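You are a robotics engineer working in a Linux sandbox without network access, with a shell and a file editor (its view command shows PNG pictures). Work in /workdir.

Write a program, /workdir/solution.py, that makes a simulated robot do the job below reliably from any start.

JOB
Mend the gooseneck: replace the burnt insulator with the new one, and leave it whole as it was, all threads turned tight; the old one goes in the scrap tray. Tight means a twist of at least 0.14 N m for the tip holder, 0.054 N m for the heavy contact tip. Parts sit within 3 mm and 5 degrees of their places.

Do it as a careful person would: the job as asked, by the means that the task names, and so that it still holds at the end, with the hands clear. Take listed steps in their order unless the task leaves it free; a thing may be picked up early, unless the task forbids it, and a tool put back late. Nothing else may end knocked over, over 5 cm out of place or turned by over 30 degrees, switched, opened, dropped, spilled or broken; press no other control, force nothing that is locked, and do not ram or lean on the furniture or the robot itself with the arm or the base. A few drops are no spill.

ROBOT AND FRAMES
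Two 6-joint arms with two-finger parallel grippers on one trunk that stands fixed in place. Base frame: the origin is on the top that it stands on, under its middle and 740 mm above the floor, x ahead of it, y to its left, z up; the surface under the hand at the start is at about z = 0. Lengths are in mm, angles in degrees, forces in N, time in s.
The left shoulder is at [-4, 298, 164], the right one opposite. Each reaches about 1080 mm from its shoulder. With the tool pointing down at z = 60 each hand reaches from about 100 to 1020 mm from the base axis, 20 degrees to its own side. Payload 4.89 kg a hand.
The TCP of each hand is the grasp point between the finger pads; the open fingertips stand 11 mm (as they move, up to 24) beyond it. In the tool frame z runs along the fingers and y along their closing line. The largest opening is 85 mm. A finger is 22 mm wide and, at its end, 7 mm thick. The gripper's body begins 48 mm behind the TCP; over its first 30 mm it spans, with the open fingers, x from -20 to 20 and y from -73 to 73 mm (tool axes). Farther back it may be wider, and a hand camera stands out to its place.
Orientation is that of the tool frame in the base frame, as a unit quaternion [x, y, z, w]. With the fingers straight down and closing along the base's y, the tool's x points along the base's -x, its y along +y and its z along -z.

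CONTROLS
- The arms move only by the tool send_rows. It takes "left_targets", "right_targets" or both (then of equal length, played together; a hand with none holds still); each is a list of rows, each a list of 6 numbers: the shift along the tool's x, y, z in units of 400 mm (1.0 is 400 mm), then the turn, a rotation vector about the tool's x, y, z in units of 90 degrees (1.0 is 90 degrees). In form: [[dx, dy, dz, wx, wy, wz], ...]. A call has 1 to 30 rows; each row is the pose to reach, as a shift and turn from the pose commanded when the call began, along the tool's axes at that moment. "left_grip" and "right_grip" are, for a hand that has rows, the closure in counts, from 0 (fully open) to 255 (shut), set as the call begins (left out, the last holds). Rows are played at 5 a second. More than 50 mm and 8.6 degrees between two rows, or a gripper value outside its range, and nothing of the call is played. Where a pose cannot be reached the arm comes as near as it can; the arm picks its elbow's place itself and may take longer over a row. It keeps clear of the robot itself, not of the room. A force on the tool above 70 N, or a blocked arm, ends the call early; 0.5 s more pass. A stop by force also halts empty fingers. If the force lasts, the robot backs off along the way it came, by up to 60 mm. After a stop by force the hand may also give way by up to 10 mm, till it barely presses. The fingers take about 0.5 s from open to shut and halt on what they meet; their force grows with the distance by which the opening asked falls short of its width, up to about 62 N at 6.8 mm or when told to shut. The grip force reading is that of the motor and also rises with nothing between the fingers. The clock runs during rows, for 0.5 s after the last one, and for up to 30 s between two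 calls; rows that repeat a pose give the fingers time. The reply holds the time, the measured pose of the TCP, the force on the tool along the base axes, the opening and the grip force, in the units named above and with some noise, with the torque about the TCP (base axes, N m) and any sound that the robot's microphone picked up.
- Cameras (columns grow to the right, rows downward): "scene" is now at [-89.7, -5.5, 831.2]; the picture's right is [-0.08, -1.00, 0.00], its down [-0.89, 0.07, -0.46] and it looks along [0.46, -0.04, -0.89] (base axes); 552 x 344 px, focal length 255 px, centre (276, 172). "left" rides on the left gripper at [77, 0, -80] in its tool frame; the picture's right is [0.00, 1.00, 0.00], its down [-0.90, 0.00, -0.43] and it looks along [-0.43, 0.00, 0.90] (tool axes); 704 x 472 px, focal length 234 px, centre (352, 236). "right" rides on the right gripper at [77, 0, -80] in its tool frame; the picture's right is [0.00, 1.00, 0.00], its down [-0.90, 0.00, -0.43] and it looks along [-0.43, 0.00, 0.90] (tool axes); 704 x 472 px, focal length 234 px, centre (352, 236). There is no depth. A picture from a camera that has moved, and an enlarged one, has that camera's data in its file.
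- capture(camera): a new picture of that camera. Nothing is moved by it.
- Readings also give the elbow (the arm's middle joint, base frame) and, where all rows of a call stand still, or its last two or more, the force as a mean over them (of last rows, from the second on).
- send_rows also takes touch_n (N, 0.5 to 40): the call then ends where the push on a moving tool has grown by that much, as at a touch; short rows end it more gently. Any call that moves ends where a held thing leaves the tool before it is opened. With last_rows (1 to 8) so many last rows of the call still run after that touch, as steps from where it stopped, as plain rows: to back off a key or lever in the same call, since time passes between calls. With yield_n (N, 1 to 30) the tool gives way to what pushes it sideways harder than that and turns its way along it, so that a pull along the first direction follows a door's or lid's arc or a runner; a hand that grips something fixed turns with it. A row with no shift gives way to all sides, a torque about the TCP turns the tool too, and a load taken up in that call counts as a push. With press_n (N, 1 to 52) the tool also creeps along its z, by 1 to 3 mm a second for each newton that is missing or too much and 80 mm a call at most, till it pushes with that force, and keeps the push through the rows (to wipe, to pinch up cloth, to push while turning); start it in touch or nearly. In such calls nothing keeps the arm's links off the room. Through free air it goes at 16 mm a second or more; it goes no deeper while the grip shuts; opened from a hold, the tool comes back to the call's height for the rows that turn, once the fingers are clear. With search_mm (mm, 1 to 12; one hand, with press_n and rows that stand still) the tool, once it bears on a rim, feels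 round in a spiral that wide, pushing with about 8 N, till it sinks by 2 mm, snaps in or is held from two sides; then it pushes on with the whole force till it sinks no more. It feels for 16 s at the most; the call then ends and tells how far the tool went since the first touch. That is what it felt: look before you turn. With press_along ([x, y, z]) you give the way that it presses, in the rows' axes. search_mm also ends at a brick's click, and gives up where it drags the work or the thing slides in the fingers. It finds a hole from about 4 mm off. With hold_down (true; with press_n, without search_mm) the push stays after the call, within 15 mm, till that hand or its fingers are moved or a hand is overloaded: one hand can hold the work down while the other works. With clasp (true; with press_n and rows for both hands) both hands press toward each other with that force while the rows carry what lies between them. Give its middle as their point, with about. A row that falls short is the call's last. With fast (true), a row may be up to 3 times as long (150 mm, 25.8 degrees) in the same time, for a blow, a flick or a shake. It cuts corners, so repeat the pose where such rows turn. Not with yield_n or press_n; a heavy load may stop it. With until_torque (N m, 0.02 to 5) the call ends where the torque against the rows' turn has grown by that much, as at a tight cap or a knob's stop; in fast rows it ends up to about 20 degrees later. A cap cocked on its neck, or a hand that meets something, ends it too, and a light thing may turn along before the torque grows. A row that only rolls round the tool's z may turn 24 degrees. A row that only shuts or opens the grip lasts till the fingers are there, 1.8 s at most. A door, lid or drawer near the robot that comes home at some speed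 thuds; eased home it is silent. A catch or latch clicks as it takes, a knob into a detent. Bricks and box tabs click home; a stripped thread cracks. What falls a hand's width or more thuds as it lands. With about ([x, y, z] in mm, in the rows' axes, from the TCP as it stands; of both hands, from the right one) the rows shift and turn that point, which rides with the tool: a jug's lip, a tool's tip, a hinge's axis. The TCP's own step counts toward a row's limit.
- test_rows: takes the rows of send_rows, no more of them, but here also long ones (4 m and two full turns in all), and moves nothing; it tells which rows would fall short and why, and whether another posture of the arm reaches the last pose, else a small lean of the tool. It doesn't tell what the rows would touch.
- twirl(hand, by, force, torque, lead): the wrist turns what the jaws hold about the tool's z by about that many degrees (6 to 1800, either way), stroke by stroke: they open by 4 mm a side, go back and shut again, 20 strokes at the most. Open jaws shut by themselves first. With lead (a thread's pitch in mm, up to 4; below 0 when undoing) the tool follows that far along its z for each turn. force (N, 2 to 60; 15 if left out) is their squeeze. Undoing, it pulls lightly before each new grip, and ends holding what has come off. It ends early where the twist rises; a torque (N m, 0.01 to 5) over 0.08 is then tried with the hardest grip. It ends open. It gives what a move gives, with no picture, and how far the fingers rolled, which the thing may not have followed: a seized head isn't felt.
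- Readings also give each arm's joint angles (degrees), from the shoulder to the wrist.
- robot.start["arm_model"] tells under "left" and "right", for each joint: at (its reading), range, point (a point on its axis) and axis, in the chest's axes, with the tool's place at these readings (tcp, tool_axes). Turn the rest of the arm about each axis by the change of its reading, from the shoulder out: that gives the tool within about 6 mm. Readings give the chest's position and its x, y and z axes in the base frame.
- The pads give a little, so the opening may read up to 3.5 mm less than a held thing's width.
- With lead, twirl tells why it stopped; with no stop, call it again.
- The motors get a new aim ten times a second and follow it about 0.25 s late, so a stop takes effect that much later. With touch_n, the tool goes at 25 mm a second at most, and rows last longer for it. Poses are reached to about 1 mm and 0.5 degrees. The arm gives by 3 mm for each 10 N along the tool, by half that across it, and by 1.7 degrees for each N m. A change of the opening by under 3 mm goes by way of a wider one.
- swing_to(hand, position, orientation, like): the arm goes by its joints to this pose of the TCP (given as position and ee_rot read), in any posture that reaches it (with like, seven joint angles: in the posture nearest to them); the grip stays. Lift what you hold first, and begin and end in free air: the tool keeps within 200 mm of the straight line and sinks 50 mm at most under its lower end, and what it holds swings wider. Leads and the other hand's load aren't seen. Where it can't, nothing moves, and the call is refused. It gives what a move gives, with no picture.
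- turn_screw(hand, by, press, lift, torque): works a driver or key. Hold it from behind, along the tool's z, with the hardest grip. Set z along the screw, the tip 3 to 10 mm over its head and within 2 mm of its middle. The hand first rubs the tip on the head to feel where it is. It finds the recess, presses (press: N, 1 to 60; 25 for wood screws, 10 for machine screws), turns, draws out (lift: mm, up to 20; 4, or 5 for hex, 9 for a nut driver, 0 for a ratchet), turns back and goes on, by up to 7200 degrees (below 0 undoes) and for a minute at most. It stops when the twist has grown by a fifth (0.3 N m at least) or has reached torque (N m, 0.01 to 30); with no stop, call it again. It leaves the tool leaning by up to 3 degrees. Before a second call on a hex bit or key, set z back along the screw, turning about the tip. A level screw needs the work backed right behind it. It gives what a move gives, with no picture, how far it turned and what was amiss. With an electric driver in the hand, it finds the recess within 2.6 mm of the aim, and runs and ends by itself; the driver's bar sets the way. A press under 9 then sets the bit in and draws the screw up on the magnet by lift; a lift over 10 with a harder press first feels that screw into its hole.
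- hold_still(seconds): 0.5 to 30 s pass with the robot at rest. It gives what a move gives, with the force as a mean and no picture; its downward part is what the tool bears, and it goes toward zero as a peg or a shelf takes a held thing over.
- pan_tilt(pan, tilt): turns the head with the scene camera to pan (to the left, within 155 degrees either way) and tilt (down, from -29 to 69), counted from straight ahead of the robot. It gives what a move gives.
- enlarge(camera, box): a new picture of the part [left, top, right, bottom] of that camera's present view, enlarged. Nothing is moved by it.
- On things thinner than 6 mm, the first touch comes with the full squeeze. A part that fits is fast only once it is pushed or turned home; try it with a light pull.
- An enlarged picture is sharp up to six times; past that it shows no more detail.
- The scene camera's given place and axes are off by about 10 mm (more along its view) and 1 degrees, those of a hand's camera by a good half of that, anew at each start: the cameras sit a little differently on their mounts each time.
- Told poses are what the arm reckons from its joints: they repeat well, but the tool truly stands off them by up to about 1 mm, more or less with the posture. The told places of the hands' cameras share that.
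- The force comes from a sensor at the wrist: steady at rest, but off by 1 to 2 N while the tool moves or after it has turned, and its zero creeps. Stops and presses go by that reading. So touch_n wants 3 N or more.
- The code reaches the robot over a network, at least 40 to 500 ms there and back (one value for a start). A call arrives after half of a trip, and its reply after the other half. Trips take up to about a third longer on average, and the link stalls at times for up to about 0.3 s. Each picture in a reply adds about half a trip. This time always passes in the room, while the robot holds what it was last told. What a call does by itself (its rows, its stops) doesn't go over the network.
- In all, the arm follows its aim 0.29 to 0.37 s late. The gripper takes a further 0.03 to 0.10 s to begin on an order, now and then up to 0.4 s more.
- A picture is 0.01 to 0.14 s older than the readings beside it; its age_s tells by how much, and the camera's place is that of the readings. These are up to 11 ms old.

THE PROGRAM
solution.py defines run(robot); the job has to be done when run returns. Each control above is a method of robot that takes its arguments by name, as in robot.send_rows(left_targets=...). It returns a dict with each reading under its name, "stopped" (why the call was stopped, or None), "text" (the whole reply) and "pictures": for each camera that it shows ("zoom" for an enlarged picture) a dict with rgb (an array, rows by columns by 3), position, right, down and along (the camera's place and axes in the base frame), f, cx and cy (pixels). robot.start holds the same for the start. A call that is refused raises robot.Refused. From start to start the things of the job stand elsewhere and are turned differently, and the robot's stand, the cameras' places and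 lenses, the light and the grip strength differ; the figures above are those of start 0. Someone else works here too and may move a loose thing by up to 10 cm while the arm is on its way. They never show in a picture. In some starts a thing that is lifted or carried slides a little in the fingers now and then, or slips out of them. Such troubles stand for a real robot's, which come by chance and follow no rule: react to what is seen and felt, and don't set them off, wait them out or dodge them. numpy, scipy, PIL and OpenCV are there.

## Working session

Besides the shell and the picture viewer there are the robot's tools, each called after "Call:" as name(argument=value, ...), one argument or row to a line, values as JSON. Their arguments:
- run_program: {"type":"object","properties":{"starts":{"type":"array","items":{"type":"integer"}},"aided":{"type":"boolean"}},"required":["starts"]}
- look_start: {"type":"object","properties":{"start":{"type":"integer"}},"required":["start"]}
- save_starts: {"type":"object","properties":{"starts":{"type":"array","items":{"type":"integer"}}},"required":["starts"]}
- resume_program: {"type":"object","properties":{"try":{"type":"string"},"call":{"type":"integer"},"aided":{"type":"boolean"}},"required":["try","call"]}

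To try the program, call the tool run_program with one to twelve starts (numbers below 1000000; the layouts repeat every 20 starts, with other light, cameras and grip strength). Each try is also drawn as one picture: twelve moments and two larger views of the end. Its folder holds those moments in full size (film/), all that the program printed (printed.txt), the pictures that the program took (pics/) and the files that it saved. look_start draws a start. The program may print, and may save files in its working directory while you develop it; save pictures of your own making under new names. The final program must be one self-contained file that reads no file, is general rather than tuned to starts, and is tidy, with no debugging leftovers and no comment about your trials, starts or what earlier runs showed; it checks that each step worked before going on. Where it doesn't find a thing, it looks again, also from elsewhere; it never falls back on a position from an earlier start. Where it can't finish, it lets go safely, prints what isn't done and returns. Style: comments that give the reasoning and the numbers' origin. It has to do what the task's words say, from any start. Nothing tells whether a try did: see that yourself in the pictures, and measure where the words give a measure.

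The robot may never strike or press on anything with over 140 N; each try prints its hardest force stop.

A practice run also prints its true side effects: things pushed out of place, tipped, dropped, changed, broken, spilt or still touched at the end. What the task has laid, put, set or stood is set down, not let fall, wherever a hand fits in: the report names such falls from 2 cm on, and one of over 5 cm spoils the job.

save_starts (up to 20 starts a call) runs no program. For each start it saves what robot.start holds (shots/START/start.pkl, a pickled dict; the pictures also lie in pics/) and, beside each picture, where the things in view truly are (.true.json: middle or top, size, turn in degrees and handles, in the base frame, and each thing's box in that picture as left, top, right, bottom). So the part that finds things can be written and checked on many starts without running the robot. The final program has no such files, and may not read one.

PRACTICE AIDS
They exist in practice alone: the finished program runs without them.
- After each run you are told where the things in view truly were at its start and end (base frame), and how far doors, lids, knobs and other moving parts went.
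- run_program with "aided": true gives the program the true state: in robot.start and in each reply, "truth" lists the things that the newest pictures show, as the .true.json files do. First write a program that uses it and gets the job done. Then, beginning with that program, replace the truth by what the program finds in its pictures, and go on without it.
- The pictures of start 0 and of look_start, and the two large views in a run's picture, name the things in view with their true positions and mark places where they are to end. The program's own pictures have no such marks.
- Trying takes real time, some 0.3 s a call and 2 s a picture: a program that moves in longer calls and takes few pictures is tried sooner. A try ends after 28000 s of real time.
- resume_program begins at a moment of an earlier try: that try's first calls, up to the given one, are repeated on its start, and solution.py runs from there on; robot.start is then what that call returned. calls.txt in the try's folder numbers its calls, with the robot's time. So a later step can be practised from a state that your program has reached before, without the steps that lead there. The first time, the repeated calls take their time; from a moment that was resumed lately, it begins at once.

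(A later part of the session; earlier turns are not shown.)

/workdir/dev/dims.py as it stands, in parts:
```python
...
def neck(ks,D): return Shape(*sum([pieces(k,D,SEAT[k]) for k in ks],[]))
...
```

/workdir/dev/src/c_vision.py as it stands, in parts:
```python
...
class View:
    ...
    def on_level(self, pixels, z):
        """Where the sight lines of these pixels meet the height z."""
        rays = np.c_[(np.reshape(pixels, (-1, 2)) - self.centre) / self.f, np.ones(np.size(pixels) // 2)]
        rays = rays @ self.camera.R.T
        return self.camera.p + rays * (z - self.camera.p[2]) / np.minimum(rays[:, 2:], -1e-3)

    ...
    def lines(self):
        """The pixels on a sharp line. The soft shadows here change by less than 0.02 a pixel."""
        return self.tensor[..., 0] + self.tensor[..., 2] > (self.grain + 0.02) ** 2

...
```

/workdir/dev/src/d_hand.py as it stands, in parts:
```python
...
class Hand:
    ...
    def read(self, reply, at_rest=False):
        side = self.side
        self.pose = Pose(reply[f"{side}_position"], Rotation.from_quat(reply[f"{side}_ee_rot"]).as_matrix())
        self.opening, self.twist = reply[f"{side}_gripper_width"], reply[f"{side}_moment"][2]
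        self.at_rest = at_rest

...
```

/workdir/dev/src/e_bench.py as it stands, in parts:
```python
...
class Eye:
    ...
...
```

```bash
        return np.linalg.norm((pose.p - self.neck.p)[:2]) < 6 and pose.p[2] > 80

    def floor(self, point):
        """The point under this one on which a part would rest: on the plate, tray, board or bench."""
        point = np.array([point[0], point[1], 0.0])
        slabs = [(shape.pieces[0], pose) for shape, pose in self.furniture()]
        return point + UP * max([slab.high[2] for slab, pose in slabs if slab.distance(pose.inward(point + UP)) < 0],
                                default=0.0)

    def relief(self, part):
        """All that a hand has to keep clear of when it handles this part."""
        things = self.furniture() + self.others(part)
        relief = Relief(self.neck.p, [(piece, pose) for shape, pose in things for piece in shape.pieces])
        # The leaflet, 265 mm high and leaning back by 193 mm, stands somewhere behind the work.
        # The hand keeps out of where it would be if it stood as near as it can.
        foot = max([self.neck.p[0] + 125] + [pose.p[0] + 35 for pose in self.places.values()])
        behind = relief.corner[0] + np.arange(2 * relief.REACH) - foot
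        np.maximum(relief.heights, np.clip(behind * 265 / 193, 0, 265), out=relief.heights, casting="unsafe")
        return relief

    def free_spots(self, part, relief):
        """Level spots for a part, the best first: on the board, and a hand's width from the other parts."""
        grid = np.stack(np.meshgrid(np.arange(-130, 111, 10), np.arange(-300, 201, 10), [0]), -1).reshape(-1, 3)
        spots = self.neck.p + grid
        spots[:, 2] = relief.at(spots, 28)
        apart = np.min([np.linalg.norm((spots - pose.outward(shape.middle))[:, :2], axis=1)
                        for shape, pose in self.others(part) + [(FOOT, self.neck)]], axis=0)
        from_neck = np.linalg.norm(grid, axis=1)
        on_board = abs(spots[:, 2] - BOARD.height) < 1
        usable = (spots[:, 2] == relief.at(spots, -28)) & (on_board | (spots[:, 2] == 0))
        usable &= (apart > 55) & (from_neck > 95)
        merit = np.minimum(apart, 70) + 10 * on_board - 0.02 * from_neck + 0.02 * grid[:, 0]
        return spots[usable][np.argsort(-merit[usable])]

    def tray_spots(self, part, relief):
        spots = self.tray.outward([(x, y, TRAY.pieces[0].high[2]) for x in (0, -30, 30) for y in (0, -20, 20)])
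        return spots[relief.at(spots, int(part.shape.radius)) < spots[:, 2] + 1]

    def in_tray(self, part):
        x, y, z = self.tray.inward(self.places[part].outward(part.shape.middle))
        return abs(x) < 50 and abs(y) < 40 and z < 25


# ---------------------------------------------------------------- finding things

# A part that is where it is thought to be matches by 0.6 to 0.95; other things reach about 0.4.
SURE = 0.5


def attitudes(part, leaning=False):
    """The ways in which a part can rest: on its foot, its head, its side or, tipped a little, on an edge."""
    ways = [turn(spin * UP) for spin in ((0, 15, 30, 45) if part.six_sided else (0,))]
    if not part.reversible:
        ways.append(FLIP)
    ways += [turn(yaw * UP) @ turn([part.lying, 0, 0]) for yaw in range(0, 180 if part.reversible else 360, 12)]
    if leaning:
        ways += [turn(yaw * UP) @ turn([tilt, 0, 0]) for tilt, step in ((13, 45), (35, 30), (65, 20), (120, 20))
                 for yaw in range(0, 360, step)]
    return ways


def slabs(view, shape, colour):
    """The poses, each with its match and the best first, of patches that have a flat thing's colour and size."""
    slab = shape.pieces[0]
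    size = (slab.high - slab.low)[:2]
    mask = (view.colour_map(colour) > 0.6).astype(np.uint8)
    for operation, width in ((cv2.MORPH_OPEN, 5), (cv2.MORPH_CLOSE, 7)):
        mask = cv2.morphologyEx(mask, operation, np.ones((width, width), np.uint8))
    found = []
    for contour in cv2.findContours(mask, cv2.RETR_EXTERNAL, cv2.CHAIN_APPROX_SIMPLE)[0]:
        middle, sides, yaw = cv2.minAreaRect(view.on_level(contour, shape.middle[2] / 2)[:, :2].astype(np.float32))
        if (abs(np.sort(sides) / np.sort(size) - 1) < 0.4).all():
            yaw = wrapped(yaw + 90 * ((sides[0] > sides[1]) != (size[0] > size[1])), 0, 180)
            found.append(fit([view], shape, Pose([*middle, 0], turn(yaw * UP)), (20, 20, 0, 0, 0, 10),
                             blurs=(30, 4, 3, 3, 2, 2, 1, 1, 0.5)))
    return sorted(found, key=lambda item: -item[0])


def sightings(view, part, bench):
    """Rough poses, with their match, at which a wide view may show the part."""
    known = np.zeros(view.cover.shape, np.uint8)
    for shape, pose in bench.furniture() + bench.others(part):
        known[view.index(Outline(view, shape, pose).pixels)] = 1
    known = cv2.dilate(known, np.ones((9, 9), np.uint8))
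    colour = np.max([view.colour_map(piece.colour) for piece in part.shape.pieces], axis=0)
    colour = cv2.dilate(cv2.erode(colour, np.ones((3, 3), np.uint8)), np.ones((9, 9), np.uint8))
    scale = view.scale(view.on_level(view.size / 2, 0)[0])
    # Where lines that nothing accounts for crowd round the part's colour, all its attitudes are tried.
    interest = cv2.GaussianBlur(view.lines() * colour * (1 - known), (0, 0), 9 * scale)
    found = []
    while len(found) < 8 and interest.max() > 0.02:
        peak = np.array(cv2.minMaxLoc(interest)[3])
        cv2.circle(interest, peak.tolist(), int(24 * scale), 0, -1)
        trials = []
        for R in attitudes(part):
            middle = part.shape.resting(R, bench.floor(view.on_level(peak, 20)[0])).outward(part.shape.middle)
            pose = part.shape.resting(R, bench.floor(view.on_level(peak, middle[2])[0]))
            score, shift = Outline(view, part.shape, pose).slide(0.8 * part.shape.radius)
            trials.append((score, part.shape.resting(R, bench.floor(view.on_level(peak + shift, middle[2])[0]))))
        found.append(best_of(fit([view], part.shape, pose, (5, 5, 0, 5, 5, 10), blurs=(1.5, 1, 1, 0.5, 0.5))
                             for _, pose in sorted(trials, key=lambda item: -item[0])[:3]))
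    return found


def best_of(scored):
    return max(scored, key=lambda item: item[0], default=(0.0, None))


def pose_in(views, part, middle, bench):
    """The match and pose of a part whose middle is about there, from views of several sides."""
    trials = []
    for R in attitudes(part, leaning=True):
        pose = part.shape.resting(R, bench.floor(middle))
        trials.append((sum(Outline(view, part.shape, pose).slide(14)[0] for view in views), pose))
    score, pose = best_of(fit(views, part.shape, pose, (20, 20, 20, 15, 15, 15), blurs=(14, 2, 2, 1.5, 1.5) + BLURS)
                          for _, pose in sorted(trials, key=lambda item: -item[0])[:4])
    if part.reversible and pose.tilt > 90:
        pose = pose @ Pose(part.shape.height * UP, FLIP)
    floor = bench.floor(pose.p)
    if pose.tilt < 3 and abs(pose.p[2] - floor[2]) < 2:
        # It stands flat, which fixes its height and tilt better than the pictures do.
        upright = Pose(floor, swing(pose.axis, UP) @ pose.R)
        return fit(views, part.shape, upright, (2, 2, 0, 0, 0, 5))
    return score, pose


class Eye:
    """The working hand's camera, and all that is found with it."""

    # The TCP's height for wide views, and for close ones: there the fingertips are 13 mm over the nozzle.
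    FAR_Z, NEAR_Z = 340, 215

    def __init__(self, hand, bench):
        self.hand, self.bench = hand, bench
        self.whole = hand.robot.start["pictures"][hand.side]
        self.error, self.bench_tint = Pose(), None

    def look(self, point, radius, subject=None):
        """A view that reaches radius mm above and below the point, with what hides the subject marked in it."""
        hand, whole = self.hand, self.whole
        hand.rest()
        x, y, depth = (hand.pose @ CAMERA_MOUNT @ self.error).inward(point)
        size = np.array(whole["rgb"].shape[1::-1])
        half = size * np.clip(whole["f"] * radius / depth / size[1], 1 / 12, 0.45)
        centre = np.clip(np.array([whole["cx"], whole["cy"]]) + whole["f"] / depth * np.array([x, y]), half, size - half)
        reply = hand.robot.enlarge(camera=hand.side, box=np.r_[centre - half, centre + half].astype(int).tolist())
        view = View(reply["pictures"]["zoom"], hand.pose.p, self.error, self.bench_tint)
        for box in fingers(hand.opening, grown=1.0):
            view.hide(box, view.tool)
        if subject:
            for piece in (BLOCK, *POST):
                view.hide(piece, self.bench.neck)
            for shape, pose in self.bench.others(subject):
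                for piece in shape.pieces:
                    view.hide(piece, pose)
        return view

    def hover(self, point, z, wrist=50):
        goal = Pose(point, FLIP)
        self.hand.travel(Pose(point, pointing_down(self.hand.mid_yaw(goal) + wrist)), z)

    def circle(self, point):
        """Stop over the point with the camera on three sides of it in turn."""
        self.hover(point, self.NEAR_Z, 130)
        for roll in (0, -115, -115):
            self.hand.roll(roll)
            yield

    def find_neck(self):
        """Look down on the bench, from its middle outward, for the stand's blue plate."""
        for x, y in ((300, -100), (300, 200), (300, -350), (500, -100), (500, 250), (200, -100)):
            spot = np.array([x, y, 0.0])
            self.hover(spot, self.FAR_Z)
            self.bench_tint = None
            first = self.look(spot, 190)
            self.bench_tint = first.bench
            for _, plate in slabs(first, FOOT, "blue")[:2]:
                # Its picture on the leaflet is not on the bench, so that it seems to move with the camera.
                self.hover(plate.p + [0, 120 * np.sign(plate.p[1] - y), 0], self.FAR_Z)
                second = self.look(plate.p, 110)
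                if any(np.linalg.norm(again.p - plate.p) < 15 for _, again in slabs(second, FOOT, "blue")):
                    if self.calibrate(plate, [first, second]):
                        return
        raise Stuck("the gooseneck was not found")

    def calibrate(self, plate, wide):
        """Find the neck's axis and the camera's true place together. Seen from three sides, the plate far below
        and the nozzle's mouth close by fix both to about 0.2 mm."""
        close = []
        for _ in self.circle(plate.p):
            wide.append(self.look(plate.p + 30 * UP, 95))
            close.append(self.look(plate.p + 160 * UP, 38))

        def arrange(numbers, pairs):
            error, neck = Pose(numbers[:3], turn(numbers[3:6])), plate @ Pose([*numbers[6:8], 0], turn(numbers[8] * UP))
            return [(view, view.told @ error, shape, neck.shifted(height * UP)) for view, shape, height in pairs]

        feet, mouths = [(view, FOOT, 0) for view in wide], [(view, NOZZLE.shape, NOZZLE.seat) for view in close]
        everything = [(view, gooseneck(RING, NOZZLE), 0) for view in wide + close]
        numbers = np.zeros(9)
        for pairs, blurs in ((feet, (30, 3, 3, 2, 2, 1.5, 1, 1)), (feet + mouths, (12,)), (everything, (1.5,) + BLURS)):
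            # The camera is off by some 5 mm, more along its view, and half a degree.
            numbers += solve(lambda more: arrange(numbers + more, pairs), (4, 4, 9, 0.5, 0.5, 0.5, 8, 8, 2), blurs)
        matches = []
        for view, view.camera, shape, neck in arrange(numbers, everything):
            matches.append(Outline(view, shape, neck).match())
        dev('cal', numbers, neck.p, np.array(matches))
        if min(matches) < 0.7 * SURE:
            return False
        self.error, self.bench.neck = Pose(numbers[:3], turn(numbers[3:6])), neck
        return True

    def find_flat(self, shape, colour, near):
        """The pose of the tray or the board, or None. The hand moves only if it is not to be seen from here."""
        for shift in (None, (0, 0, 0), (0, 150, 0), (0, -150, 0), (150, 0, 0)):
            spot = near + (shift or 0)
            if shift:
                self.hover(spot, self.FAR_Z)
            score, pose = best_of(slabs(self.look(spot, 220), shape, colour))
            dev('flat', colour, score, pose and pose.p)
            if score > SURE:
                return pose
        return None

    def find_tray(self):
        self.bench.tray = self.find_flat(TRAY, "red", (self.bench.tray or self.bench.neck).p)
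        if not self.bench.tray:
            raise Stuck("the scrap tray was not found")

    def find_board(self):
        self.bench.board = self.find_flat(BOARD, "dark", (self.bench.board or self.bench.neck).p)

    def confirm(self, part, pose):
        """The part's exact pose if it is within a few mm of this one and at its height, else None."""
        view = self.look(pose.outward(part.shape.middle), part.shape.radius + 10, part)
        spins = (0, -20, 20) if part.six_sided and pose.tilt < 20 else (0,)
        score, found = best_of(fit([view], part.shape, pose @ Pose(R=turn(spin * UP)), (3, 3, 0, 0, 0, 10), blurs=blurs)
                               for spin in spins for blurs in (BLURS[3:], (SLIDING,) + BLURS))
        dev('confirm', part.name, score, found.p - pose.p)
        return found if score > SURE else None

    def on_neck(self, part):
        """The part's pose if it sits on the neck, at whatever height, else None."""
        neck = self.bench.neck
        highest = HOLDER.top if part.seat > HOLDER.seat or part is NOZZLE else STUD_TOP
        self.hover(neck.p, max(TRAVEL_Z, highest + part.shape.height + 35))
        view = self.look(neck.p + UP * (highest + part.top) / 2, 60, part)
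        trials = [neck @ Pose(z * UP, turn(spin * UP)) for z in np.arange(part.seat, highest + 1)
                  for spin in ((0, 15, 30, 45) if part.six_sided else (0,))]
        trials.sort(key=lambda pose: -Outline(view, part.shape, pose).slide(0)[0])
        score, pose = best_of(fit([view], part.shape, pose, (0.1, 0.1, 3, 1, 1, 10)) for pose in trials[:4])
        dev('on_neck', part.name, score, pose.p - neck.p)
        return pose if score > SURE else None

    def examine(self, part, middle):
        views = [self.look(middle, part.shape.radius + 25, part) for _ in self.circle(middle)]
        score, pose = pose_in(views, part, middle, self.bench)
        dev('examine', part.name, score, pose.outward(part.shape.middle), pose.tilt)
        return pose if score > SURE else None

    def search(self, part):
        """Look for a loose part round the neck, from two sides, and then farther and farther away."""
        dismissed = []
        for x, y, wrist in ((0, 0, 50), (0, -60, -130), (0, -250, 50), (0, 250, 50), (-120, -60, -40), (160, 0, 50),
                            (0, -420, -130), (160, -350, 50), (160, 300, 50), (0, 60, 140)):
            spot = self.bench.neck.p + [x, y, 0]
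            self.hover(spot, self.FAR_Z, wrist)
            leads = [lead for side in (-110, 110) for lead in
                     sightings(self.look(spot + side * self.hand.pose.R[:, 1], 160, part), part, self.bench)]
            for score, pose in sorted(leads, key=lambda item: -item[0])[:3]:
                middle = pose.outward(part.shape.middle)
                dev('lead', part.name, score, middle, pose.tilt)
                if score > SURE and all(np.linalg.norm(middle - other) > 15 for other in dismissed):
                    if self.hand.reaches(Pose(middle, FLIP).at_height(self.NEAR_Z)):
                        found = self.examine(part, middle)
                        if found:
                            return found
                    dismissed.append(middle)
        raise Stuck(f"the {part.name} was not found")

    def in_hand(self, part, grip):
        """The held part's pose in the tool's frame. The pads let it slide and swivel only in their own plane."""
        view = self.look((self.hand.pose @ grip).outward(part.shape.middle), part.shape.radius + 8)
        tool = view.tool
        score, pose = fit([view], part.shape, tool @ grip, (0.3, 0.2, 0.3, 0, 0.3, 0), tool.R, BLURS[4:])
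        middle = Pose(grip.outward(part.shape.middle))
        trials = [tool @ middle @ Pose([x, 0, z], turn([0, swivel, 0])) @ middle.inverse() @ grip
                  for x in (-4, 0, 4) for z in range(-3, 16, 3) for swivel in range(-30, 31, 10)]
        trials.sort(key=lambda trial: -Outline(view, part.shape, trial).slide(1)[0])
        slid = best_of(fit([view], part.shape, trial, (2, 0.2, 3, 0, 8, 0), tool.R) for trial in trials[:3])
        dev('in_hand', part.name, score, slid[0], *[np.r_[(tool.inverse() @ p).p - grip.p, angle_between(p.axis, -tool.axis)] for p in (pose, slid[1])])
        if slid[0] > 1.15 * score:
            score, pose = slid
        return tool.inverse() @ pose if score > 0.7 * SURE else None


E
cat > dev/src/f_job.py <<'E'
# ---------------------------------------------------------------- the job

# Twice what the job calls tight, which leaves room for the torque sensor's 0.02 N m.
HOLDER_TORQUE, TIP_TORQUE = 0.28, 0.11
# The holder's thread advances 1.3 mm a turn. Strokes are whole sixths, so that the pads meet flats again.
PITCH, STROKE = 1.3, 240
# How far over their seats the holder meets its thread and the nozzle its spring, with 1.5 mm to spare.
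FIRST_STOP = {HOLDER: 6.0, NOZZLE: 14.0}
# The spring lets the nozzle by at 15 N; at 25 N it would slide in the fingers.
SNAP_N = 21


class Grasp:
    """A way to take a part. slant is the angle between the fingers and the part's axis, spin their turn about
    it; the fingertips end station mm along the axis and beyond mm past it."""

    def __init__(self, part, pose, spin, slant, station, beyond, spare):
        self.slant = slant
        self.width = part.width if slant == 0 else part.waist_width
        self.opening = (part.width if slant == 0 else part.girth) + spare
        R = turn([0, 180 - slant, 0])
        self.grip = Pose(fingertip(self.width) * UP + R @ [np.sign(slant) * beyond, 0, -station], R @ turn(-spin * UP))
        self.tool = pose @ self.grip.inverse()


class Job:
    def __init__(self, robot):
        self.robot = robot
        # The parts board lies too close to the right arm's base for that arm, so the left one does the work.
        self.hand = Hand(robot, "left")
        self.bench = Bench()
        self.eye = Eye(self.hand, self.bench)
        self.held = self.grip = None

    # -------- planning

    def ranked(self, grasps, relief, wrist):
        """The (grasp, penalty) pairs that leave the hand room, the best grasp first."""
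        scored = []
        for grasp, penalty in grasps:
            tool, roll = grasp.tool, self.hand.wrist(grasp.tool)
            if tool.tilt > 118 and abs(tool.R[2, 1]) < 0.45 and abs(roll) < 160:
                room = relief.room(self.hand.points(tool, grasp.opening, grasp.width))
                if room:
                    scored.append((penalty + 10 / room + abs(roll - wrist) / 400, grasp))
        return [grasp for _, grasp in sorted(scored, key=lambda item: item[0])]

    def grasp_from_above(self, part, pose):
        """The best grasp along the part's axis, or None. In a tight place a shallower or narrower one may fit."""
        grasps = ((Grasp(part, pose, spin, 0, part.bite + less, 0, spare), less / 6 + 4 / spare)
                  for spin in range(0, 360, 60 if part.six_sided else 10)
                  for less in (0, 4, 8) if part.bite + less < part.shape.height - 4 for spare in (16, 8))
        # Unscrewing needs a whole stroke of the wrist's range ahead.
        wrist = -STROKE / 2 if part is HOLDER and self.bench.on_axis(pose) else 50
        best = self.ranked(grasps, self.bench.relief(part), wrist)[:8]
        return next((grasp for grasp in best if self.hand.reaches(grasp.tool)), None)

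    def grasp_from_side(self, part, pose, tilt, spots):
        """The best slanted grasp that also lets the part be set down with that tilt, or None."""
        relief = self.bench.relief(part)
        level = np.degrees(np.arctan2(pose.R[2, 1], pose.R[2, 0]))
        grasps = ((Grasp(part, pose, level + spin, side * slant, part.waist, beyond, 8),
                   max(abs(slant - pose.tilt), abs(slant - tilt)) / 30 - beyond / 3)
                  for spin in range(0, 360, 30) for side in (1, -1) for beyond in (6, 4, 2, 0)
                  for slant in range(30, 160, 5) if max(abs(slant - pose.tilt), abs(slant - tilt)) <= 65)
        free = spots(part, relief)
        return next((grasp for grasp in self.ranked(grasps, relief, 0)[:40]
                     if self.placement(part, grasp.grip, tilt, free, relief) and self.hand.reaches(grasp.tool)), None)

    def placement(self, part, grip, tilt, spots, relief):
        """The tool's pose that sets the part down with that tilt on the first spot with room for it, or None."""
        slant = np.degrees(np.arctan2(grip.axis[0], -grip.axis[2]))
        pitch = turn([0, slant - np.copysign(tilt, slant), 0])

        def roomy():
            for spot in spots[::1 + len(spots) // 150 * (abs(slant) > 20)]:
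                for yaw in (0, -90, 90, 180, -45, 45, -135, 135):
                    tool = part.shape.resting(pointing_down(yaw) @ pitch @ grip.R, spot) @ grip.inverse()
                    points = self.hand.points(tool, part.girth + 12, part.width)
                    if abs(self.hand.wrist(tool)) < 150 and (points[:, 2] > relief.at(points, 10) - 1).all():
                        yield tool

        return next((tool for tool in itertools.islice(roomy(), 6) if self.hand.reaches(tool)), None)

    # -------- taking and setting down

    def locate(self, part):
        """The part's last known pose or, if it has gone astray, the one that a search gives."""
        bench, eye = self.bench, self.eye
        if part not in bench.places:
            self.hand.jaws(85)
            pose = eye.on_neck(part)
            if not pose:
                eye.hover(bench.neck.p, eye.FAR_Z)
                eye.find_tray()
                eye.find_board()
                pose = eye.search(part)
            bench.places[part] = pose
        return bench.places[part]

    def sight(self, part):
        """Check that the part is still in its place: someone may have moved it."""
        pose = self.eye.confirm(part, self.bench.places.pop(part))
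        if not pose:
            raise Setback(f"the {part.name} is not where it was")
        self.bench.places[part] = pose
        return pose

    def close_on(self, part, grasp):
        hand, planned = self.hand, self.bench.places[part]

        def aimed():
            pose = self.sight(part)
            if part.six_sided or grasp.slant and pose.tilt < 150:
                return pose @ grasp.grip.inverse()
            return grasp.tool.shifted(pose.outward(part.shape.middle) - planned.outward(part.shape.middle))

        top = planned.outward(part.shape.points)[:, 2].max()
        hand.travel(grasp.tool, max(TRAVEL_Z, top + 45))
        hand.jaws(grasp.opening)
        tool = aimed()
        # The pads pass the part in their own plane; feeling begins with the fingertips 20 mm over it.
        way = unit(UP - tool.R[:, 1] * tool.R[2, 1])
        hand.move(tool.shifted(way * (top + 45 - tool.p[2])))
        if hand.approach(tool, (12, 5), way):
            del self.bench.places[part]
            raise Setback(f"the fingers met something on the way to the {part.name}")
        tool = aimed()
        hand.move(tool.shifted(hand.aim.p - hand.pose.p), STEADY)
        hand.jaws(0)
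        pose = self.bench.places.pop(part)
        dev('closed', part.name, hand.opening, hand.pose.p - tool.p, hand.wrist(tool), grasp.slant, grasp.opening, grasp.grip.p)
        if not grasp.width - 3.5 < hand.opening < grasp.opening - 5:
            raise Setback(f"the fingers missed the {part.name}")
        # Closing centres the part between the pads and lays it flat against them.
        x, _, z = hand.pose.inward(pose.p)
        self.grip = Pose([x, 0, z], grasp.grip.R)

    def take(self, part, grasp):
        hand = self.hand
        on_neck = self.bench.on_axis(self.bench.places[part])
        self.close_on(part, grasp)
        if on_neck and part is HOLDER:
            self.unscrew()
        self.held = part
        # Slowly while the nozzle's spring lets go, and evenly until the bore is off the neck.
        hand.move(hand.aim.shifted(15 * UP), 3)
        if on_neck:
            hand.move(hand.aim.shifted(55 * UP), 10)
        hand.rise()
        self.check_grip()

    def check_grip(self):
        if self.hand.opening < min(self.held.waist_width, TIP_WIDTH) - 3.5:
            raise Setback(f"the {self.held.name} has slipped out of the fingers")

    def inspect(self):
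        """See how the part sits in the fingers now. False if that cannot be made out."""
        self.check_grip()
        grip = self.eye.in_hand(self.held, self.grip)
        self.grip = grip or self.grip
        return grip is not None

    def release(self, pose):
        hand, part = self.hand, self.held
        hand.jaws(hand.opening + 12)
        self.held, self.bench.places[part] = None, pose
        hand.move(hand.aim.shifted(20 * UP), 10)
        hand.rise()

    def looks_empty(self, spot):
        """Even the smallest part shows as 150 square mm of lines; the board's little hole shows as 30."""
        view = self.eye.look(spot, 90, self.held)
        for piece in self.held.shape.pieces:
            view.hide(piece, view.tool @ self.grip)
        grid = np.stack(np.meshgrid(np.arange(-24, 25), np.arange(-24, 25), [0]), -1).reshape(-1, 3)
        points = spot + grid[np.linalg.norm(grid, axis=1) < 24]
        count = (view.lines()[view.index(view.project(points))] & view.shows(points)).sum()
        dev('empty', spot, count)
        return count < 70

    def set_down(self, spots, tilt=0):
        """Put the held part on one of the spots, on its foot or with that tilt, and let go once it bears."""
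        hand, part = self.hand, self.held
        relief = self.bench.relief(part)
        free = spots(part, relief)
        while True:
            tool = self.placement(part, self.grip, tilt, free, relief)
            if not tool:
                raise Setback(f"there is no room to set the {part.name} down")
            spot = self.bench.floor((tool @ self.grip).outward(part.shape.middle))
            hand.travel(Pose(spot, pointing_down(hand.angles(tool)[1])))
            self.check_grip()
            if self.looks_empty(spot):
                break
            free = free[np.linalg.norm(free - spot, axis=1) > 45]
        hand.travel(tool)
        hand.move(tool.shifted(35 * UP), 25)
        self.inspect()
        R = swing((tool @ self.grip).axis, UP) if tilt == 0 else np.eye(3)
        pose = part.shape.resting(R @ tool.R @ self.grip.R, spot)
        tool = pose @ self.grip.inverse()
        # Feeling goes on 16 mm deeper, in case the board has been taken away.
        touched = hand.approach(tool, (5,)) or hand.move(tool.shifted(-16 * UP), CREEP, touch_n=3)
        self.check_grip()
        dev('set', part.name, hand.pose.p - tool.p, tool.tilt)
        if not touched or hand.pose.p[2] - tool.p[2] > 16:
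            raise Setback(f"the {part.name} did not come down where it should")
        self.release(pose.shifted((hand.pose.p - tool.p) * [1, 1, 0]))

    def fetch(self, part):
        """Take the part along its axis. One that lies is first stood up: taken with the hand slanted one way
        and set down with it slanted the other way. One on its head, or in a corner, is laid in the open first."""
        for _ in range(4):
            pose = self.locate(part)
            grasp = self.grasp_from_above(part, pose) if pose.tilt < 40 else None
            if grasp:
                return self.take(part, grasp)
            for tilt in (0, part.lying):
                grasp = self.grasp_from_side(part, pose, tilt, self.bench.free_spots)
                if grasp:
                    self.take(part, grasp)
                    self.set_down(self.bench.free_spots, tilt)
                    break
            else:
                del self.bench.places[part]
                raise Setback(f"there is no room to take the {part.name}")
        raise Setback(f"the {part.name} would not stand up")

    # -------- threads

    def regrip(self, roll):
        """The pads open past the hexagon's 20.6 mm corners while the wrist turns back."""
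        self.hand.jaws(27)
        self.hand.roll(roll)
        self.hand.jaws(0)

    def unscrew(self):
        hand = self.hand
        for stroke in range(10):
            # While the thread holds, the arm gives instead of the holder coming along: 2.5 mm make 8 N.
            start, height = hand.aim, hand.pose.p[2]
            hand.move(start.shifted(2.5 * UP))
            dev('pull', stroke, hand.pose.p[2] - height, hand.pose.p - hand.aim.p)
            if hand.pose.p[2] - height > 1.5 and hand.aim.p[2] - hand.pose.p[2] < 1.5:
                return
            hand.move(start)
            if hand.wrist(hand.aim) + STROKE > 165:
                self.regrip(-60 * round((hand.wrist(hand.aim) + STROKE / 2) / 60))
            hand.roll(STROKE, PITCH * STROKE / 360)
        raise Setback("the tip holder does not come off")

    def tighten(self, torque, idle, step):
        """Turn on by small steps until the twist is there. The reading is taken as each step ends."""
        hand = self.hand
        while hand.twist - idle < torque:
            if hand.wrist(hand.aim) < -170:
                return False
            hand.roll(-step)
            dev('tighten', hand.twist - idle, hand.wrist(hand.pose))
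        return True

    def screw_in(self, idle):
        """Run the holder down its thread, about three turns, and tighten it."""
        hand = self.hand
        self.held = None
        for _ in range(9):
            # Running down takes 0.04 N m; on the seat the twist grows by 0.03 N m a degree.
            stroke = hand.wrist(hand.aim) + STROKE / 2
            if hand.roll(-stroke, -1.1 * PITCH * stroke / 360, 15, until_torque=0.12) or hand.twist - idle > 0.12:
                high = (hand.pose @ self.grip).p[2] - HOLDER.seat
                dev('seated', high, hand.twist - idle, hand.wrist(hand.aim))
                if high > 2:
                    raise Setback("the tip holder binds before it is down")
                if self.tighten(HOLDER_TORQUE, idle, 2):
                    self.held = HOLDER
                    return
            dev('stroke', (hand.pose @ self.grip).p[2] - HOLDER.seat, hand.pose.p - hand.aim.p, hand.opening)
            self.regrip(STROKE)
            if abs(hand.opening - HOLDER.width) > 3.5:
                break
        raise Setback("the tip holder's thread has not caught")

    # -------- the steps

    def survey(self):
        other = Hand(self.robot, "right")
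        other.move(Pose([400, -780, 450], other.pose.R))
        self.eye.find_neck()
        for part in (BURNT, RING, HOLDER, DIFFUSER, NOZZLE):
            self.bench.places[part] = self.bench.neck.shifted(part.seat * UP)
        self.eye.hover(self.bench.neck.p, self.eye.FAR_Z)
        self.eye.find_tray()
        self.eye.find_board()
        self.bench.places[NEW] = self.eye.search(NEW)

    def take_off(self, part):
        if self.held is not part:
            self.fetch(part)
        self.set_down(self.bench.free_spots)

    def scrap(self):
        bench = self.bench
        if self.held is not BURNT:
            self.locate(BURNT)
        if self.held is BURNT or not bench.in_tray(BURNT):
            if self.held is not BURNT:
                self.fetch(BURNT)
            self.eye.hover(bench.tray.p, TRAVEL_Z)
            self.eye.find_tray()
            self.set_down(bench.tray_spots)
        self.eye.hover(bench.places[BURNT].p, TRAVEL_Z)
        self.sight(BURNT)

    def slide_on(self, part):
        """Lower the held part over the neck until it rests on its seat, thread or spring."""
        hand, neck = self.hand, self.bench.neck
        entry = HOLDER.top if part in (DIFFUSER, NOZZLE) else STUD_TOP
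        down = pointing_down(hand.mid_yaw(Pose(neck.p, FLIP)) + (STROKE / 2 if part is HOLDER else 50))

        def carrying(z):
            R = swing(down @ self.grip.axis, UP) @ down
            return Pose(neck.p + z * UP - R @ self.grip.p, R)

        hand.travel(carrying(entry))
        hand.move(carrying(entry + 25), 25)
        seen = self.inspect()
        # The holder is turned about the tool's axis, so it has to be on it.
        most_off, most_slant = (1.0, 2) if part is HOLDER else (8, 15)
        if not seen or abs(self.grip.p[0]) > most_off or 180 - self.grip.tilt > most_slant:
            raise Setback(f"the {part.name} has shifted in the fingers")
        hand.approach(carrying(entry), (14, 7, 2))
        dev('entry', part.name, (hand.pose @ self.grip).p - neck.p - entry * UP, hand.aim.p - hand.pose.p)
        centred = hand.aim
        bottom = centred.p[2] - ((hand.pose @ self.grip).p[2] - part.seat) - 4
        # The bores have 0.3 to 1 mm of play. Where a rim catches, the part is lifted and tried a little aside.
        asides = [np.zeros(3)] + [turn(angle * UP) @ [radius, 0, 0] for radius in (0.8, 1.6)
                                  for angle in (0, 180, 90, 270, 45, 225, 135, 315)]
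        for aside in asides:
            if aside.any():
                hand.move(centred.shifted(aside).at_height(hand.aim.p[2] + 3), CREEP)
            hand.move(hand.aim.at_height(bottom), CREEP, touch_n=TOUCH_N)
            self.check_grip()
            high = (hand.pose @ self.grip).p[2] - part.seat
            dev('peck', part.name, high, (hand.pose @ self.grip).p - neck.p)
            if high < FIRST_STOP.get(part, 2.0):
                return
        raise Setback(f"the {part.name} does not go on")

    def put_on(self, part):
        hand, neck = self.hand, self.bench.neck
        if self.held:
            self.set_down(self.bench.free_spots)
        self.fetch(part)
        idle = hand.twist
        self.slide_on(part)
        if part is HOLDER:
            self.screw_in(idle)
        if part is NOZZLE:
            hand.move(hand.aim.shifted(-22 * UP), CREEP, touch_n=SNAP_N)
            dev('snap', (hand.pose @ self.grip).p[2] - part.seat)
        R = hand.pose.R @ self.grip.R
        self.release(Pose(neck.p + part.seat * UP, swing(R[:, 2], UP) @ R))
        self.check_seated(part)

    def check_seated(self, part):
        pose = self.eye.on_neck(part)
        if not pose or abs(pose.p[2] - part.seat) > 2.2:
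            del self.bench.places[part]
            raise Setback(f"the {part.name} is not on its seat")

    def tighten_tip(self):
        """The tip has stayed in its holder, but it is proved tight all the same."""
        hand, neck = self.hand, self.bench.neck
        self.eye.hover(neck.p, TRAVEL_Z)
        self.locate(HOLDER)
        pose = Pose(neck.p + HOLDER.seat * UP, self.sight(HOLDER).R)
        tools = [Grasp(HOLDER, pose, spin, 0, TIP_BITE, 0, 0).tool for spin in range(0, 360, 60)]
        tool = min(tools, key=lambda tool: abs(hand.wrist(tool) - STROKE / 2))
        hand.travel(tool)
        hand.jaws(24)
        hand.move(tool.shifted(30 * UP))
        if hand.approach(tool, (10, 4, 0)):
            raise Setback("the fingers met something on the way to the contact tip")
        idle = hand.twist
        hand.jaws(0)
        dev('tip', hand.opening, hand.twist - idle)
        # The tip is stiff on its seat, 0.2 N m a degree, hence the small steps.
        if abs(hand.opening - TIP_WIDTH) > 3 or not self.tighten(TIP_TORQUE, idle, 0.6):
            raise Setback("the contact tip is not tight yet")
        hand.jaws(24)
        hand.rise()

    def last_look(self):
        self.scrap()
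        self.eye.hover(self.bench.neck.p, self.eye.FAR_Z)

    # -------- setbacks

    def back_off(self):
        """Get the hand up and clear, keeping hold of a part that is still in it."""
        hand = self.hand
        hand.rest()
        if self.held and hand.opening < TIP_WIDTH - 3.5:
            self.held = None
        if not self.held:
            hand.jaws(max(hand.opening + 8, 27))
        hand.move(hand.aim.shifted(20 * UP), STEADY)
        hand.rise()

    def persist(self, step, *parts):
        for attempt in range(8):
            try:
                if attempt:
                    self.back_off()
                return step(*parts)
            except (Setback, self.robot.Refused) as setback:
                print(f"Setback: {setback}")
        raise Stuck("one step went wrong again and again")

    def let_go(self):
        """Leave nothing in the hand and the hand clear."""
        self.back_off()
        if self.held:
            self.set_down(self.bench.free_spots, 0 if self.grip.tilt > 115 else self.held.lying)


def run(robot):
    job = Job(robot)
    steps = [("find the gooseneck, the tray and the new insulator", job.survey)]
    steps += [(f"take off the {part.name}", job.take_off, part) for part in (NOZZLE, DIFFUSER, HOLDER, RING)]
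    steps += [("put the burnt insulator in the scrap tray", job.scrap)]
    steps += [(f"put on the {part.name}", job.put_on, part) for part in (NEW, RING, HOLDER)]
    steps += [("tighten the contact tip", job.tighten_tip)]
    steps += [(f"put on the {part.name}", job.put_on, part) for part in (DIFFUSER, NOZZLE)]
    steps += [("look the work over", job.last_look)]
    for done, (_, *step) in enumerate(steps):
        dev('STEP', _)
        try:
            job.persist(*step)
        except Stuck as reason:
            print(f"Stopped: {reason}. Not done: " + "; ".join(name for name, *_ in steps[done:]))
            try:
                job.persist(job.let_go)
            except Stuck:
                print("The hand could not be cleared.")
            return
    print("The gooseneck is mended and the burnt insulator is in the scrap tray.")
E
python - <<'E'
s=open('/workdir/dev/src/b_models.py').read()
s=s.replace('''        self.top = seat''','''        self.waist_width = 2 * (50 - float(self.shape.distance(np.array([50, 0, min(waist, self.shape.height - 2)]))))
        self.top = seat''')
s=s.replace('''        self.waist_width = 2 * (50 - float(self.shape.distance(np.array([50, 0, min(waist, self.shape.height - 2)]))))
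''','''        self.waist_width = 2 * pieces[1].profile[:, 0].max() if self.six_sided else width
''')
open('/workdir/dev/src/b_models.py','w').write(s)
E
cat > dev/devtail.py <<'E'


# ---- development only
import pickle, time as _time, traceback
np.set_printoptions(suppress=True, precision=2, linewidth=200)
_LOG = []; _REPLIES = []; _TRUTH = {}; _T = [0]
_NAMES = {'nozzle': 'long nozzle', 'seat ring': 'nozzle seat ring'}
def dev(*a):
    t = _TRUTH.get(_NAMES.get(a[1], a[1])) if len(a) > 1 and isinstance(a[1], str) else None
    _LOG.append(f'[{len(_REPLIES)} {_T[0]:.0f}s] ' + ' '.join(f'{x:.2f}' if isinstance(x, (float, np.floating)) else str(x) for x in a) + (f"   T{t['centre']} {t['tilt']}" if t and a[0] in ('examine', 'confirm', 'on_neck', 'in_hand', 'lead') else ''))
_print = print
def print(*a): dev('PRINT', *a); _print(*a)
class _Rec:
    def __init__(s, r): s.r = r; s.start = r.start; s.Refused = r.Refused
    def __getattr__(s, k):
        def f(**kw):
            try: r = getattr(s.r, k)(**kw)
            except s.Refused as e: _REPLIES.append((k, kw, str(e))); raise
            c = dict(r); c['pictures'] = {n: {a: b for a, b in p.items() if a != 'rgb'} for n, p in r.get('pictures', {}).items()}
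            _REPLIES.append((k, kw, c)); _T[0] = r.get('time', _T[0])
            for t in r.get('truth', []): _TRUTH[t['name']] = t
            if 'heard' in r: dev('heard', r['heard'], r.get('left_position'))
            return r
        return f
_run = run
def run(robot):
    try: _run(_Rec(robot))
    except Exception: print(traceback.format_exc())
    finally:
        open('log.txt', 'w').write('\n'.join(_LOG) + '\n')
        pickle.dump((robot.start, _REPLIES), open('replies.pkl', 'wb'))
E
cat > dev/build.py <<'E'
import sys,glob,re
s=''.join(open(f).read() for f in sorted(glob.glob('/workdir/dev/src/*.py')))
if sys.argv[1]=='dev':
    s+=open('/workdir/dev/devtail.py').read()
    for f in sys.argv[2:]: s+=open(f).read()
else: s=''.join(l for l in s.splitlines(True) if not l.lstrip().startswith('dev('))
open('/workdir/solution.py','w').write(s)
compile(s,'solution.py','exec'); print(len(s.splitlines()),'lines')
E
cat >> dev/off.py <<'E'
def dev(*a): print(*[f'{x:.2f}' if isinstance(x,(float,np.floating)) else x for x in a])
E
cat > dev/t3.py <<'E'
exec(open('dev/off.py').read())
CAL=pickle.load(open('dev/cal.pkl','rb'))
for st in CAL:
  L=load(st); n=CAL[st]; N=neckpos(L)+[n[6],n[7],0]; E=Pose(n[:3],turn(n[3:6]))
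  tint=View(L[2]['pic'],L[2]['p'],E,None).bench
  def V(j,e=E): return View(L[j]['pic'],L[j]['p'],e,tint)
  B=Bench(); B.neck=Pose(N); t=time.time()
  print(st,'plate',[(round(s,2),p.p-N) for s,p in slabs(V(2,Pose()),FOOT,'blue')])
  s,B.tray=best_of(slabs(V(2),TRAY,'red')); s2,B.board=best_of(slabs(V(1),BOARD,'dark')); dev(' tray',s,B.tray.p-N,'board',s2,B.board and B.board.p-N,time.time()-t)
  for p in (BURNT,RING,HOLDER,DIFFUSER,NOZZLE): B.places[p]=B.neck.shifted(p.seat*UP)
  tr=[t for l in L for t in l['truth'] if t['name']=='new insulator'][0]
  def H(v):
    for pc in (BLOCK,*POST): v.hide(pc,B.neck)
    for s,p in B.others(NEW):
        for pc in s.pieces: v.hide(pc,p)
    return v
  for j in (1,2):
    t=time.time(); f=sightings(H(V(j)),NEW,B); print('  ',round(time.time()-t,1),[(round(s,2),int(np.linalg.norm(p.outward(NEW.shape.middle)-tr['centre'])),int(p.tilt)) for s,p in f])
  t=time.time(); s,p=pose_in([H(V(j)) for j in (3,5,7)],NEW,np.array(tr['centre'])+[3,-3,0],B); dev('   exam',s,p.outward(NEW.shape.middle)-tr['centre'],p.tilt,tr['tilt'],time.time()-t)
E
python dev/t3.py
```

```text
1 plate [(0.74, array([ 1.86, -0.08,  0.  ]))]
 tray 0.81 [  0.34 140.14   0.  ] board 0.96 [ -12.89 -155.75    0.  ] 0.51
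   3.6 [(0.92, 0, 0), (0.2, 360, 101), (0.73, 6, 176), (0.92, 0, 0), (0.72, 6, 176), (0.14, 271, 100), (0.62, 4, 1), (0.46, 8, 97)]
   2.8 [(0.34, 534, 98), (0.33, 534, 98), (0.28, 517, 101), (0.27, 520, 101), (0.37, 446, 106), (0.38, 407, 106), (0.3, 520, 100), (0.45, 580, 1)]
   exam 0.32 [1.61 5.49 6.45] 2.06 0 2.15
2 plate [(0.71, array([-5.71, -0.81,  0.  ]))]
 tray 0.79 [ -0.78 138.71   0.  ] board 0.95 [  25.9  -150.05    0.  ] 0.46
   2.8 [(0.42, 194, 100), (0.56, 232, 106), (0.44, 157, 103), (0.49, 214, 102), (0.48, 154, 106), (0.77, 2, 2), (0.4, 162, 98), (0.53, 154, 108)]
   3.0 [(0.42, 289, 108), (0.25, 273, 100), (0.25, 283, 99), (0.44, 196, 101), (0.43, 335, 4), (0.28, 272, 100), (0.38, 290, 100), (0.64, 219, 105)]
   exam 0.79 [-0.22  0.06  0.83] 12.84 13 3.37
3 plate [(0.75, array([-5.43,  1.54,  0.  ]))]
 tray 0.80 [  0.42 140.86   0.  ] board 0.97 [  24.31 -149.49    0.  ] 0.45
   3.0 [(0.81, 1, 0), (0.39, 238, 107), (0.41, 246, 107), (0.3, 242, 99), (0.81, 1, 0), (0.28, 224, 100), (0.81, 1, 0), (0.38, 239, 105)]
   2.3 [(0.75, 1, 0), (0.28, 288, 99), (0.24, 289, 101), (0.39, 238, 105), (0.3, 304, 99), (0.39, 242, 107), (0.39, 359, 98), (0.41, 237, 107)]
   exam 0.79 [-1.15  0.41 -0.2 ] 0.00 0 2.74
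4 plate [(0.72, array([-9.53,  1.63,  0.  ]))]
 tray 0.79 [  2.05 140.31   0.  ] board 0.96 [  23.4  -150.16    0.  ] 0.36
   2.7 [(0.91, 2, 0), (0.49, 200, 99), (0.91, 2, 0), (0.39, 274, 98), (0.38, 279, 98), (0.29, 261, 96), (0.46, 201, 99), (0.39, 292, 98)]
   2.3 [(0.92, 2, 0), (0.29, 403, 100), (0.9, 2, 0), (0.38, 274, 98), (0.23, 383, 100), (0.38, 279, 98), (0.33, 405, 99), (0.28, 274, 99)]
   exam 0.55 [-1.3  2.3 -0.2] 0.00 0 2.52
5 plate [(0.58, array([5.15, 4.24, 0.  ]))]
 tray 0.73 [ -0.01 138.76   0.  ] board 0.94 [  25.57 -150.41    0.  ] 0.45
   2.5 [(0.86, 0, 0), (0.42, 339, 104), (0.35, 275, 103), (0.3, 181, 99), (0.28, 181, 99), (0.35, 277, 101), (0.3, 178, 99), (0.3, 175, 98)]
   2.8 [(0.34, 288, 97), (0.26, 284, 100), (0.86, 0, 0), (0.28, 272, 101), (0.3, 182, 99), (0.32, 258, 101), (0.27, 282, 101), (0.23, 276, 100)]
   exam 0.71 [ 0.13 -0.35 -0.4 ] 0.00 0 2.87
12 plate [(0.73, array([ 5.13, -4.23,  0.  ]))]
 tray 0.74 [  0.39 139.24   0.  ] board 0.89 [ -74.67 -180.18    0.  ] 0.45
   3.3 [(0.87, 0, 99), (0.87, 0, 99), (0.87, 0, 99), (0.12, 368, 100), (0.63, 32, 98), (0.48, 8, 99), (0.43, 192, 103), (0.27, 119, 101)]
   2.7 [(0.29, 400, 99), (0.27, 401, 101), (0.3, 412, 99), (0.87, 0, 99), (0.24, 400, 100), (0.29, 417, 99), (0.24, 395, 99), (0.38, 420, 98)]
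   exam 0.77 [ 0.18  0.27 -0.25] 101.28 100 2.30
14 plate [(0.75, array([-2.5 , -1.72,  0.  ]))]
 tray 0.76 [ -0.43 139.03   0.  ] board 0.96 [  25.64 -150.18    0.  ] 0.47
   3.6 [(0.9, 0, 0), (0.9, 0, 0), (0.9, 0, 0), (0.12, 391, 100), (0.73, 1, 175), (0.9, 0, 0), (0.37, 9, 97), (0.4, 76, 93)]
   3.0 [(0.26, 426, 99), (0.25, 429, 100), (0.89, 0, 0), (0.2, 427, 99), (0.27, 440, 98), (0.42, 495, 101), (0.38, 445, 98), (0.89, 0, 0)]
   exam 0.54 [ 0.02 -0.86 -0.2 ] 0.00 0 2.69
17 plate [(0.69, array([-3.03, -1.53,  0.  ]))]
 tray 0.79 [  2.28 139.61   0.  ] board 0.96 [  24.8  -150.47    0.  ] 0.36
   2.0 [(0.3, 159, 98), (0.39, 162, 103), (0.38, 159, 104), (0.43, 157, 104), (0.39, 162, 103), (0.38, 159, 104), (0.58, 198, 96), (0.58, 198, 96)]
   2.2 [(0.35, 367, 97), (0.25, 356, 101), (0.29, 159, 98), (0.39, 162, 104), (0.3, 351, 100), (0.27, 356, 101), (0.28, 159, 97), (0.46, 401, 1)]
   exam 0.87 [ 0.08 -0.32 -0.4 ] 0.00 0 2.66
```

```bash
cd /workdir; python - <<'E'
s=open('dev/src/e_bench.py').read()
s=s.replace('''    # Where lines that nothing accounts for crowd round the part's colour, all its attitudes are tried.
    interest = cv2.GaussianBlur(view.lines() * colour * (1 - known), (0, 0), 9 * scale)
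''','''    lines = view.lines() & (known == 0)
    # Farther back the leaflet is in the way of a close look.
    lines[lines] = view.on_level(np.argwhere(lines)[:, ::-1], 0)[:, 0] < bench.neck.p[0] + 225
    # Where lines that nothing accounts for crowd round the part's colour, all its attitudes are tried.
    interest = cv2.GaussianBlur(lines * colour, (0, 0), 9 * scale)
''')
s=s.replace("    lines[lines] = ","    lines[np.nonzero(lines)] = ")
open('dev/src/e_bench.py','w').write(s)
E
python dev/build.py dev
```

```text
1468 lines
```

Call:
run_program(
  starts=[0,2,12],
  aided=true,
)

```text
start 0: the program ran to its end; ended at 360 s after 280 calls; force stops 0; side effects: neck holder is still touched; picture: runs/013_start0/film.png
truly, at the start (base frame, mm): new insulator middle [387.0, -167.0, 16.0], turned -149.0 degrees; nozzle seat ring middle [300.0, -100.0, 101.0], turned -90.0 degrees; heavy contact tip middle [300.0, -100.0, 159.0], turned -90.0 degrees; long nozzle middle [300.0, -100.0, 142.0], turned -90.0 degrees; burnt insulator middle [300.0, -100.0, 101.0], turned -90.0 degrees; neck scrap top [300.0, 40.0, 4.0], turned -90.0 degrees; leaflet middle [593.0, -201.0, 133.0], turned -98.0 degrees; knurled nut middle [500.0, 195.0, 8.0], turned -90.0 degrees; rubber spacer middle [445.0, 195.0, 6.0], turned -90.0 degrees; scrap tray middle [300.0, 40.0, 13.0], turned -90.0 degrees
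truly, at the end (base frame, mm): new insulator middle [387.0, -167.0, 16.0], turned -149.0 degrees; nozzle seat ring middle [300.0, -100.0, 101.0], turned -90.0 degrees; gas diffuser middle [311.0, -221.0, 23.0], turned -89.0 degrees; tip holder middle [315.0, -98.0, 577.0], turned 30.0 degrees; heavy contact tip middle [317.0, -98.0, 602.0], turned 30.0 degrees; long nozzle middle [380.0, -237.0, 49.0], turned -107.0 degrees; burnt insulator middle [300.0, -100.0, 101.0], turned -90.0 degrees; neck scrap top [300.0, 40.0, 4.0], turned -90.0 degrees
Setback: the nozzle did not come down where it should
Setback: the nozzle did not come down where it should
Setback: there is no room to set the tip holder down
Setback: there is no room to set the tip holder down
Setback: there is no room to set the tip holder down
Setback: there is no room to set the tip holder down
Setback: there is no room to set the tip holder down
Setback: there is no room to set the tip holder down
Setback: there is no room to set the tip holder down
Setback: there is no room to set the tip holder down
Stopped: one step went wrong again and again. Not done: take off the tip holder; take off the seat ring; put the burnt insulator in the scrap tray; put on the new insulator; put on the seat ring; put on the tip holder; tighten the contact tip; put on the gas diffuser; put on the nozzle; look the work over
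Setback: there is no room to set the tip holder down
Setback: there is no room to set the tip holder down
Setback: there is no room to set the tip holder down
Setback: there is no room to set the tip holder down
Setback: there is no room to set the tip holder down
Setback: left hand out of reach, approached as far as the arm can
Setback: left hand out of reach, approached as far as the arm can
Setback: left hand out of reach, approached as far as the arm can
The hand could not be cleared.

start 2: the program ran to its end; ended at 265 s after 262 calls; force stops 0; side effects: neck holder is still touched; picture: runs/013_start2/film.png
truly, at the start (base frame, mm): new insulator middle [262.0, -64.0, 26.0], turned -1.0 degrees; nozzle seat ring middle [250.0, -100.0, 101.0], turned -90.0 degrees; long nozzle middle [250.0, -100.0, 142.0], turned -90.0 degrees; burnt insulator middle [250.0, -100.0, 101.0], turned -90.0 degrees; neck scrap top [250.0, 40.0, 4.0], turned -90.0 degrees; leaflet middle [493.0, -140.0, 133.0], turned -92.0 degrees; parts board middle [275.0, -250.0, 7.0], turned -90.0 degrees
truly, at the end (base frame, mm): new insulator middle [262.0, -64.0, 26.0], turned -1.0 degrees; nozzle seat ring middle [250.0, -100.0, 101.0], turned -90.0 degrees; gas diffuser middle [260.0, -220.0, 23.0], turned -79.0 degrees; tip holder middle [249.0, -100.0, 598.0], turned 30.0 degrees; heavy contact tip middle [249.0, -99.0, 624.0], turned 30.0 degrees; long nozzle middle [331.0, -220.0, 49.0], turned -80.0 degrees; burnt insulator middle [250.0, -100.0, 101.0], turned -90.0 degrees; neck scrap top [250.0, 40.0, 4.0], turned -90.0 degrees
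Setback: there is no room to set the tip holder down
Setback: there is no room to set the tip holder down
Setback: there is no room to set the tip holder down
Setback: there is no room to set the tip holder down
Setback: there is no room to set the tip holder down
Setback: there is no room to set the tip holder down
Setback: there is no room to set the tip holder down
Setback: there is no room to set the tip holder down
Stopped: one step went wrong again and again. Not done: take off the tip holder; take off the seat ring; put the burnt insulator in the scrap tray; put on the new insulator; put on the seat ring; put on the tip holder; tighten the contact tip; put on the gas diffuser; put on the nozzle; look the work over
Setback: there is no room to set the tip holder down
Setback: there is no room to set the tip holder down
Setback: there is no room to set the tip holder down
Setback: there is no room to set the tip holder down
Setback: there is no room to set the tip holder down
Setback: there is no room to set the tip holder down
Setback: left hand out of reach, approached as far as the arm can
Setback: left hand out of reach, approached as far as the arm can
The hand could not be cleared.

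start 12: the program ran to its end; ended at 136 s after 172 calls; force stops 0; side effects: neck nozzle is still touched; picture: runs/013_start12/film.png
truly, at the start (base frame, mm): new insulator middle [264.0, -179.0, 13.0], turned -174.0 degrees; long nozzle middle [300.0, -100.0, 142.0], turned -90.0 degrees; neck scrap top [300.0, 40.0, 4.0], turned -90.0 degrees; knurled nut middle [500.0, 195.0, 8.0], turned -90.0 degrees; leaflet middle [607.0, -190.0, 133.0], turned -93.0 degrees; rubber spacer middle [445.0, 195.0, 6.0], turned -90.0 degrees; knurled nut middle [500.0, 250.0, 8.0], turned -90.0 degrees; rubber spacer middle [445.0, 250.0, 6.0], turned -90.0 degrees; knurled nut middle [500.0, 305.0, 8.0], turned -90.0 degrees; rubber spacer middle [445.0, 305.0, 6.0], turned -90.0 degrees; scrap tray middle [300.0, 40.0, 13.0], turned -90.0 degrees; knurled nut middle [500.0, 360.0, 8.0], turned -90.0 degrees
truly, at the end (base frame, mm): new insulator middle [264.0, -179.0, 13.0], turned -174.0 degrees; nozzle seat ring middle [300.0, -100.0, 101.0], turned -90.0 degrees; heavy contact tip middle [300.0, -100.0, 159.0], turned -90.0 degrees; long nozzle middle [300.0, -97.0, 594.0], turned -90.0 degrees; burnt insulator middle [300.0, -100.0, 101.0], turned -90.0 degrees; neck scrap top [300.0, 40.0, 4.0], turned -90.0 degrees
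Setback: there is no room to set the nozzle down
Setback: there is no room to set the nozzle down
Setback: there is no room to set the nozzle down
Setback: there is no room to set the nozzle down
Setback: there is no room to set the nozzle down
Setback: there is no room to set the nozzle down
Setback: there is no room to set the nozzle down
Setback: there is no room to set the nozzle down
Stopped: one step went wrong again and again. Not done: take off the nozzle; take off the gas diffuser; take off the tip holder; take off the seat ring; put the burnt insulator in the scrap tray; put on the new insulator; put on the seat ring; put on the tip holder; tighten the contact tip; put on the gas diffuser; put on the nozzle; look the work over
Setback: there is no room to set the nozzle down
Setback: there is no room to set the nozzle down
Setback: there is no room to set the nozzle down
Setback: there is no room to set the nozzle down
Setback: there is no room to set the nozzle down
Setback: left hand out of reach, approached as far as the arm can
Setback: left hand out of reach, approached as far as the arm can
Setback: left hand out of reach, approached as far as the arm can
The hand could not be cleared.
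```

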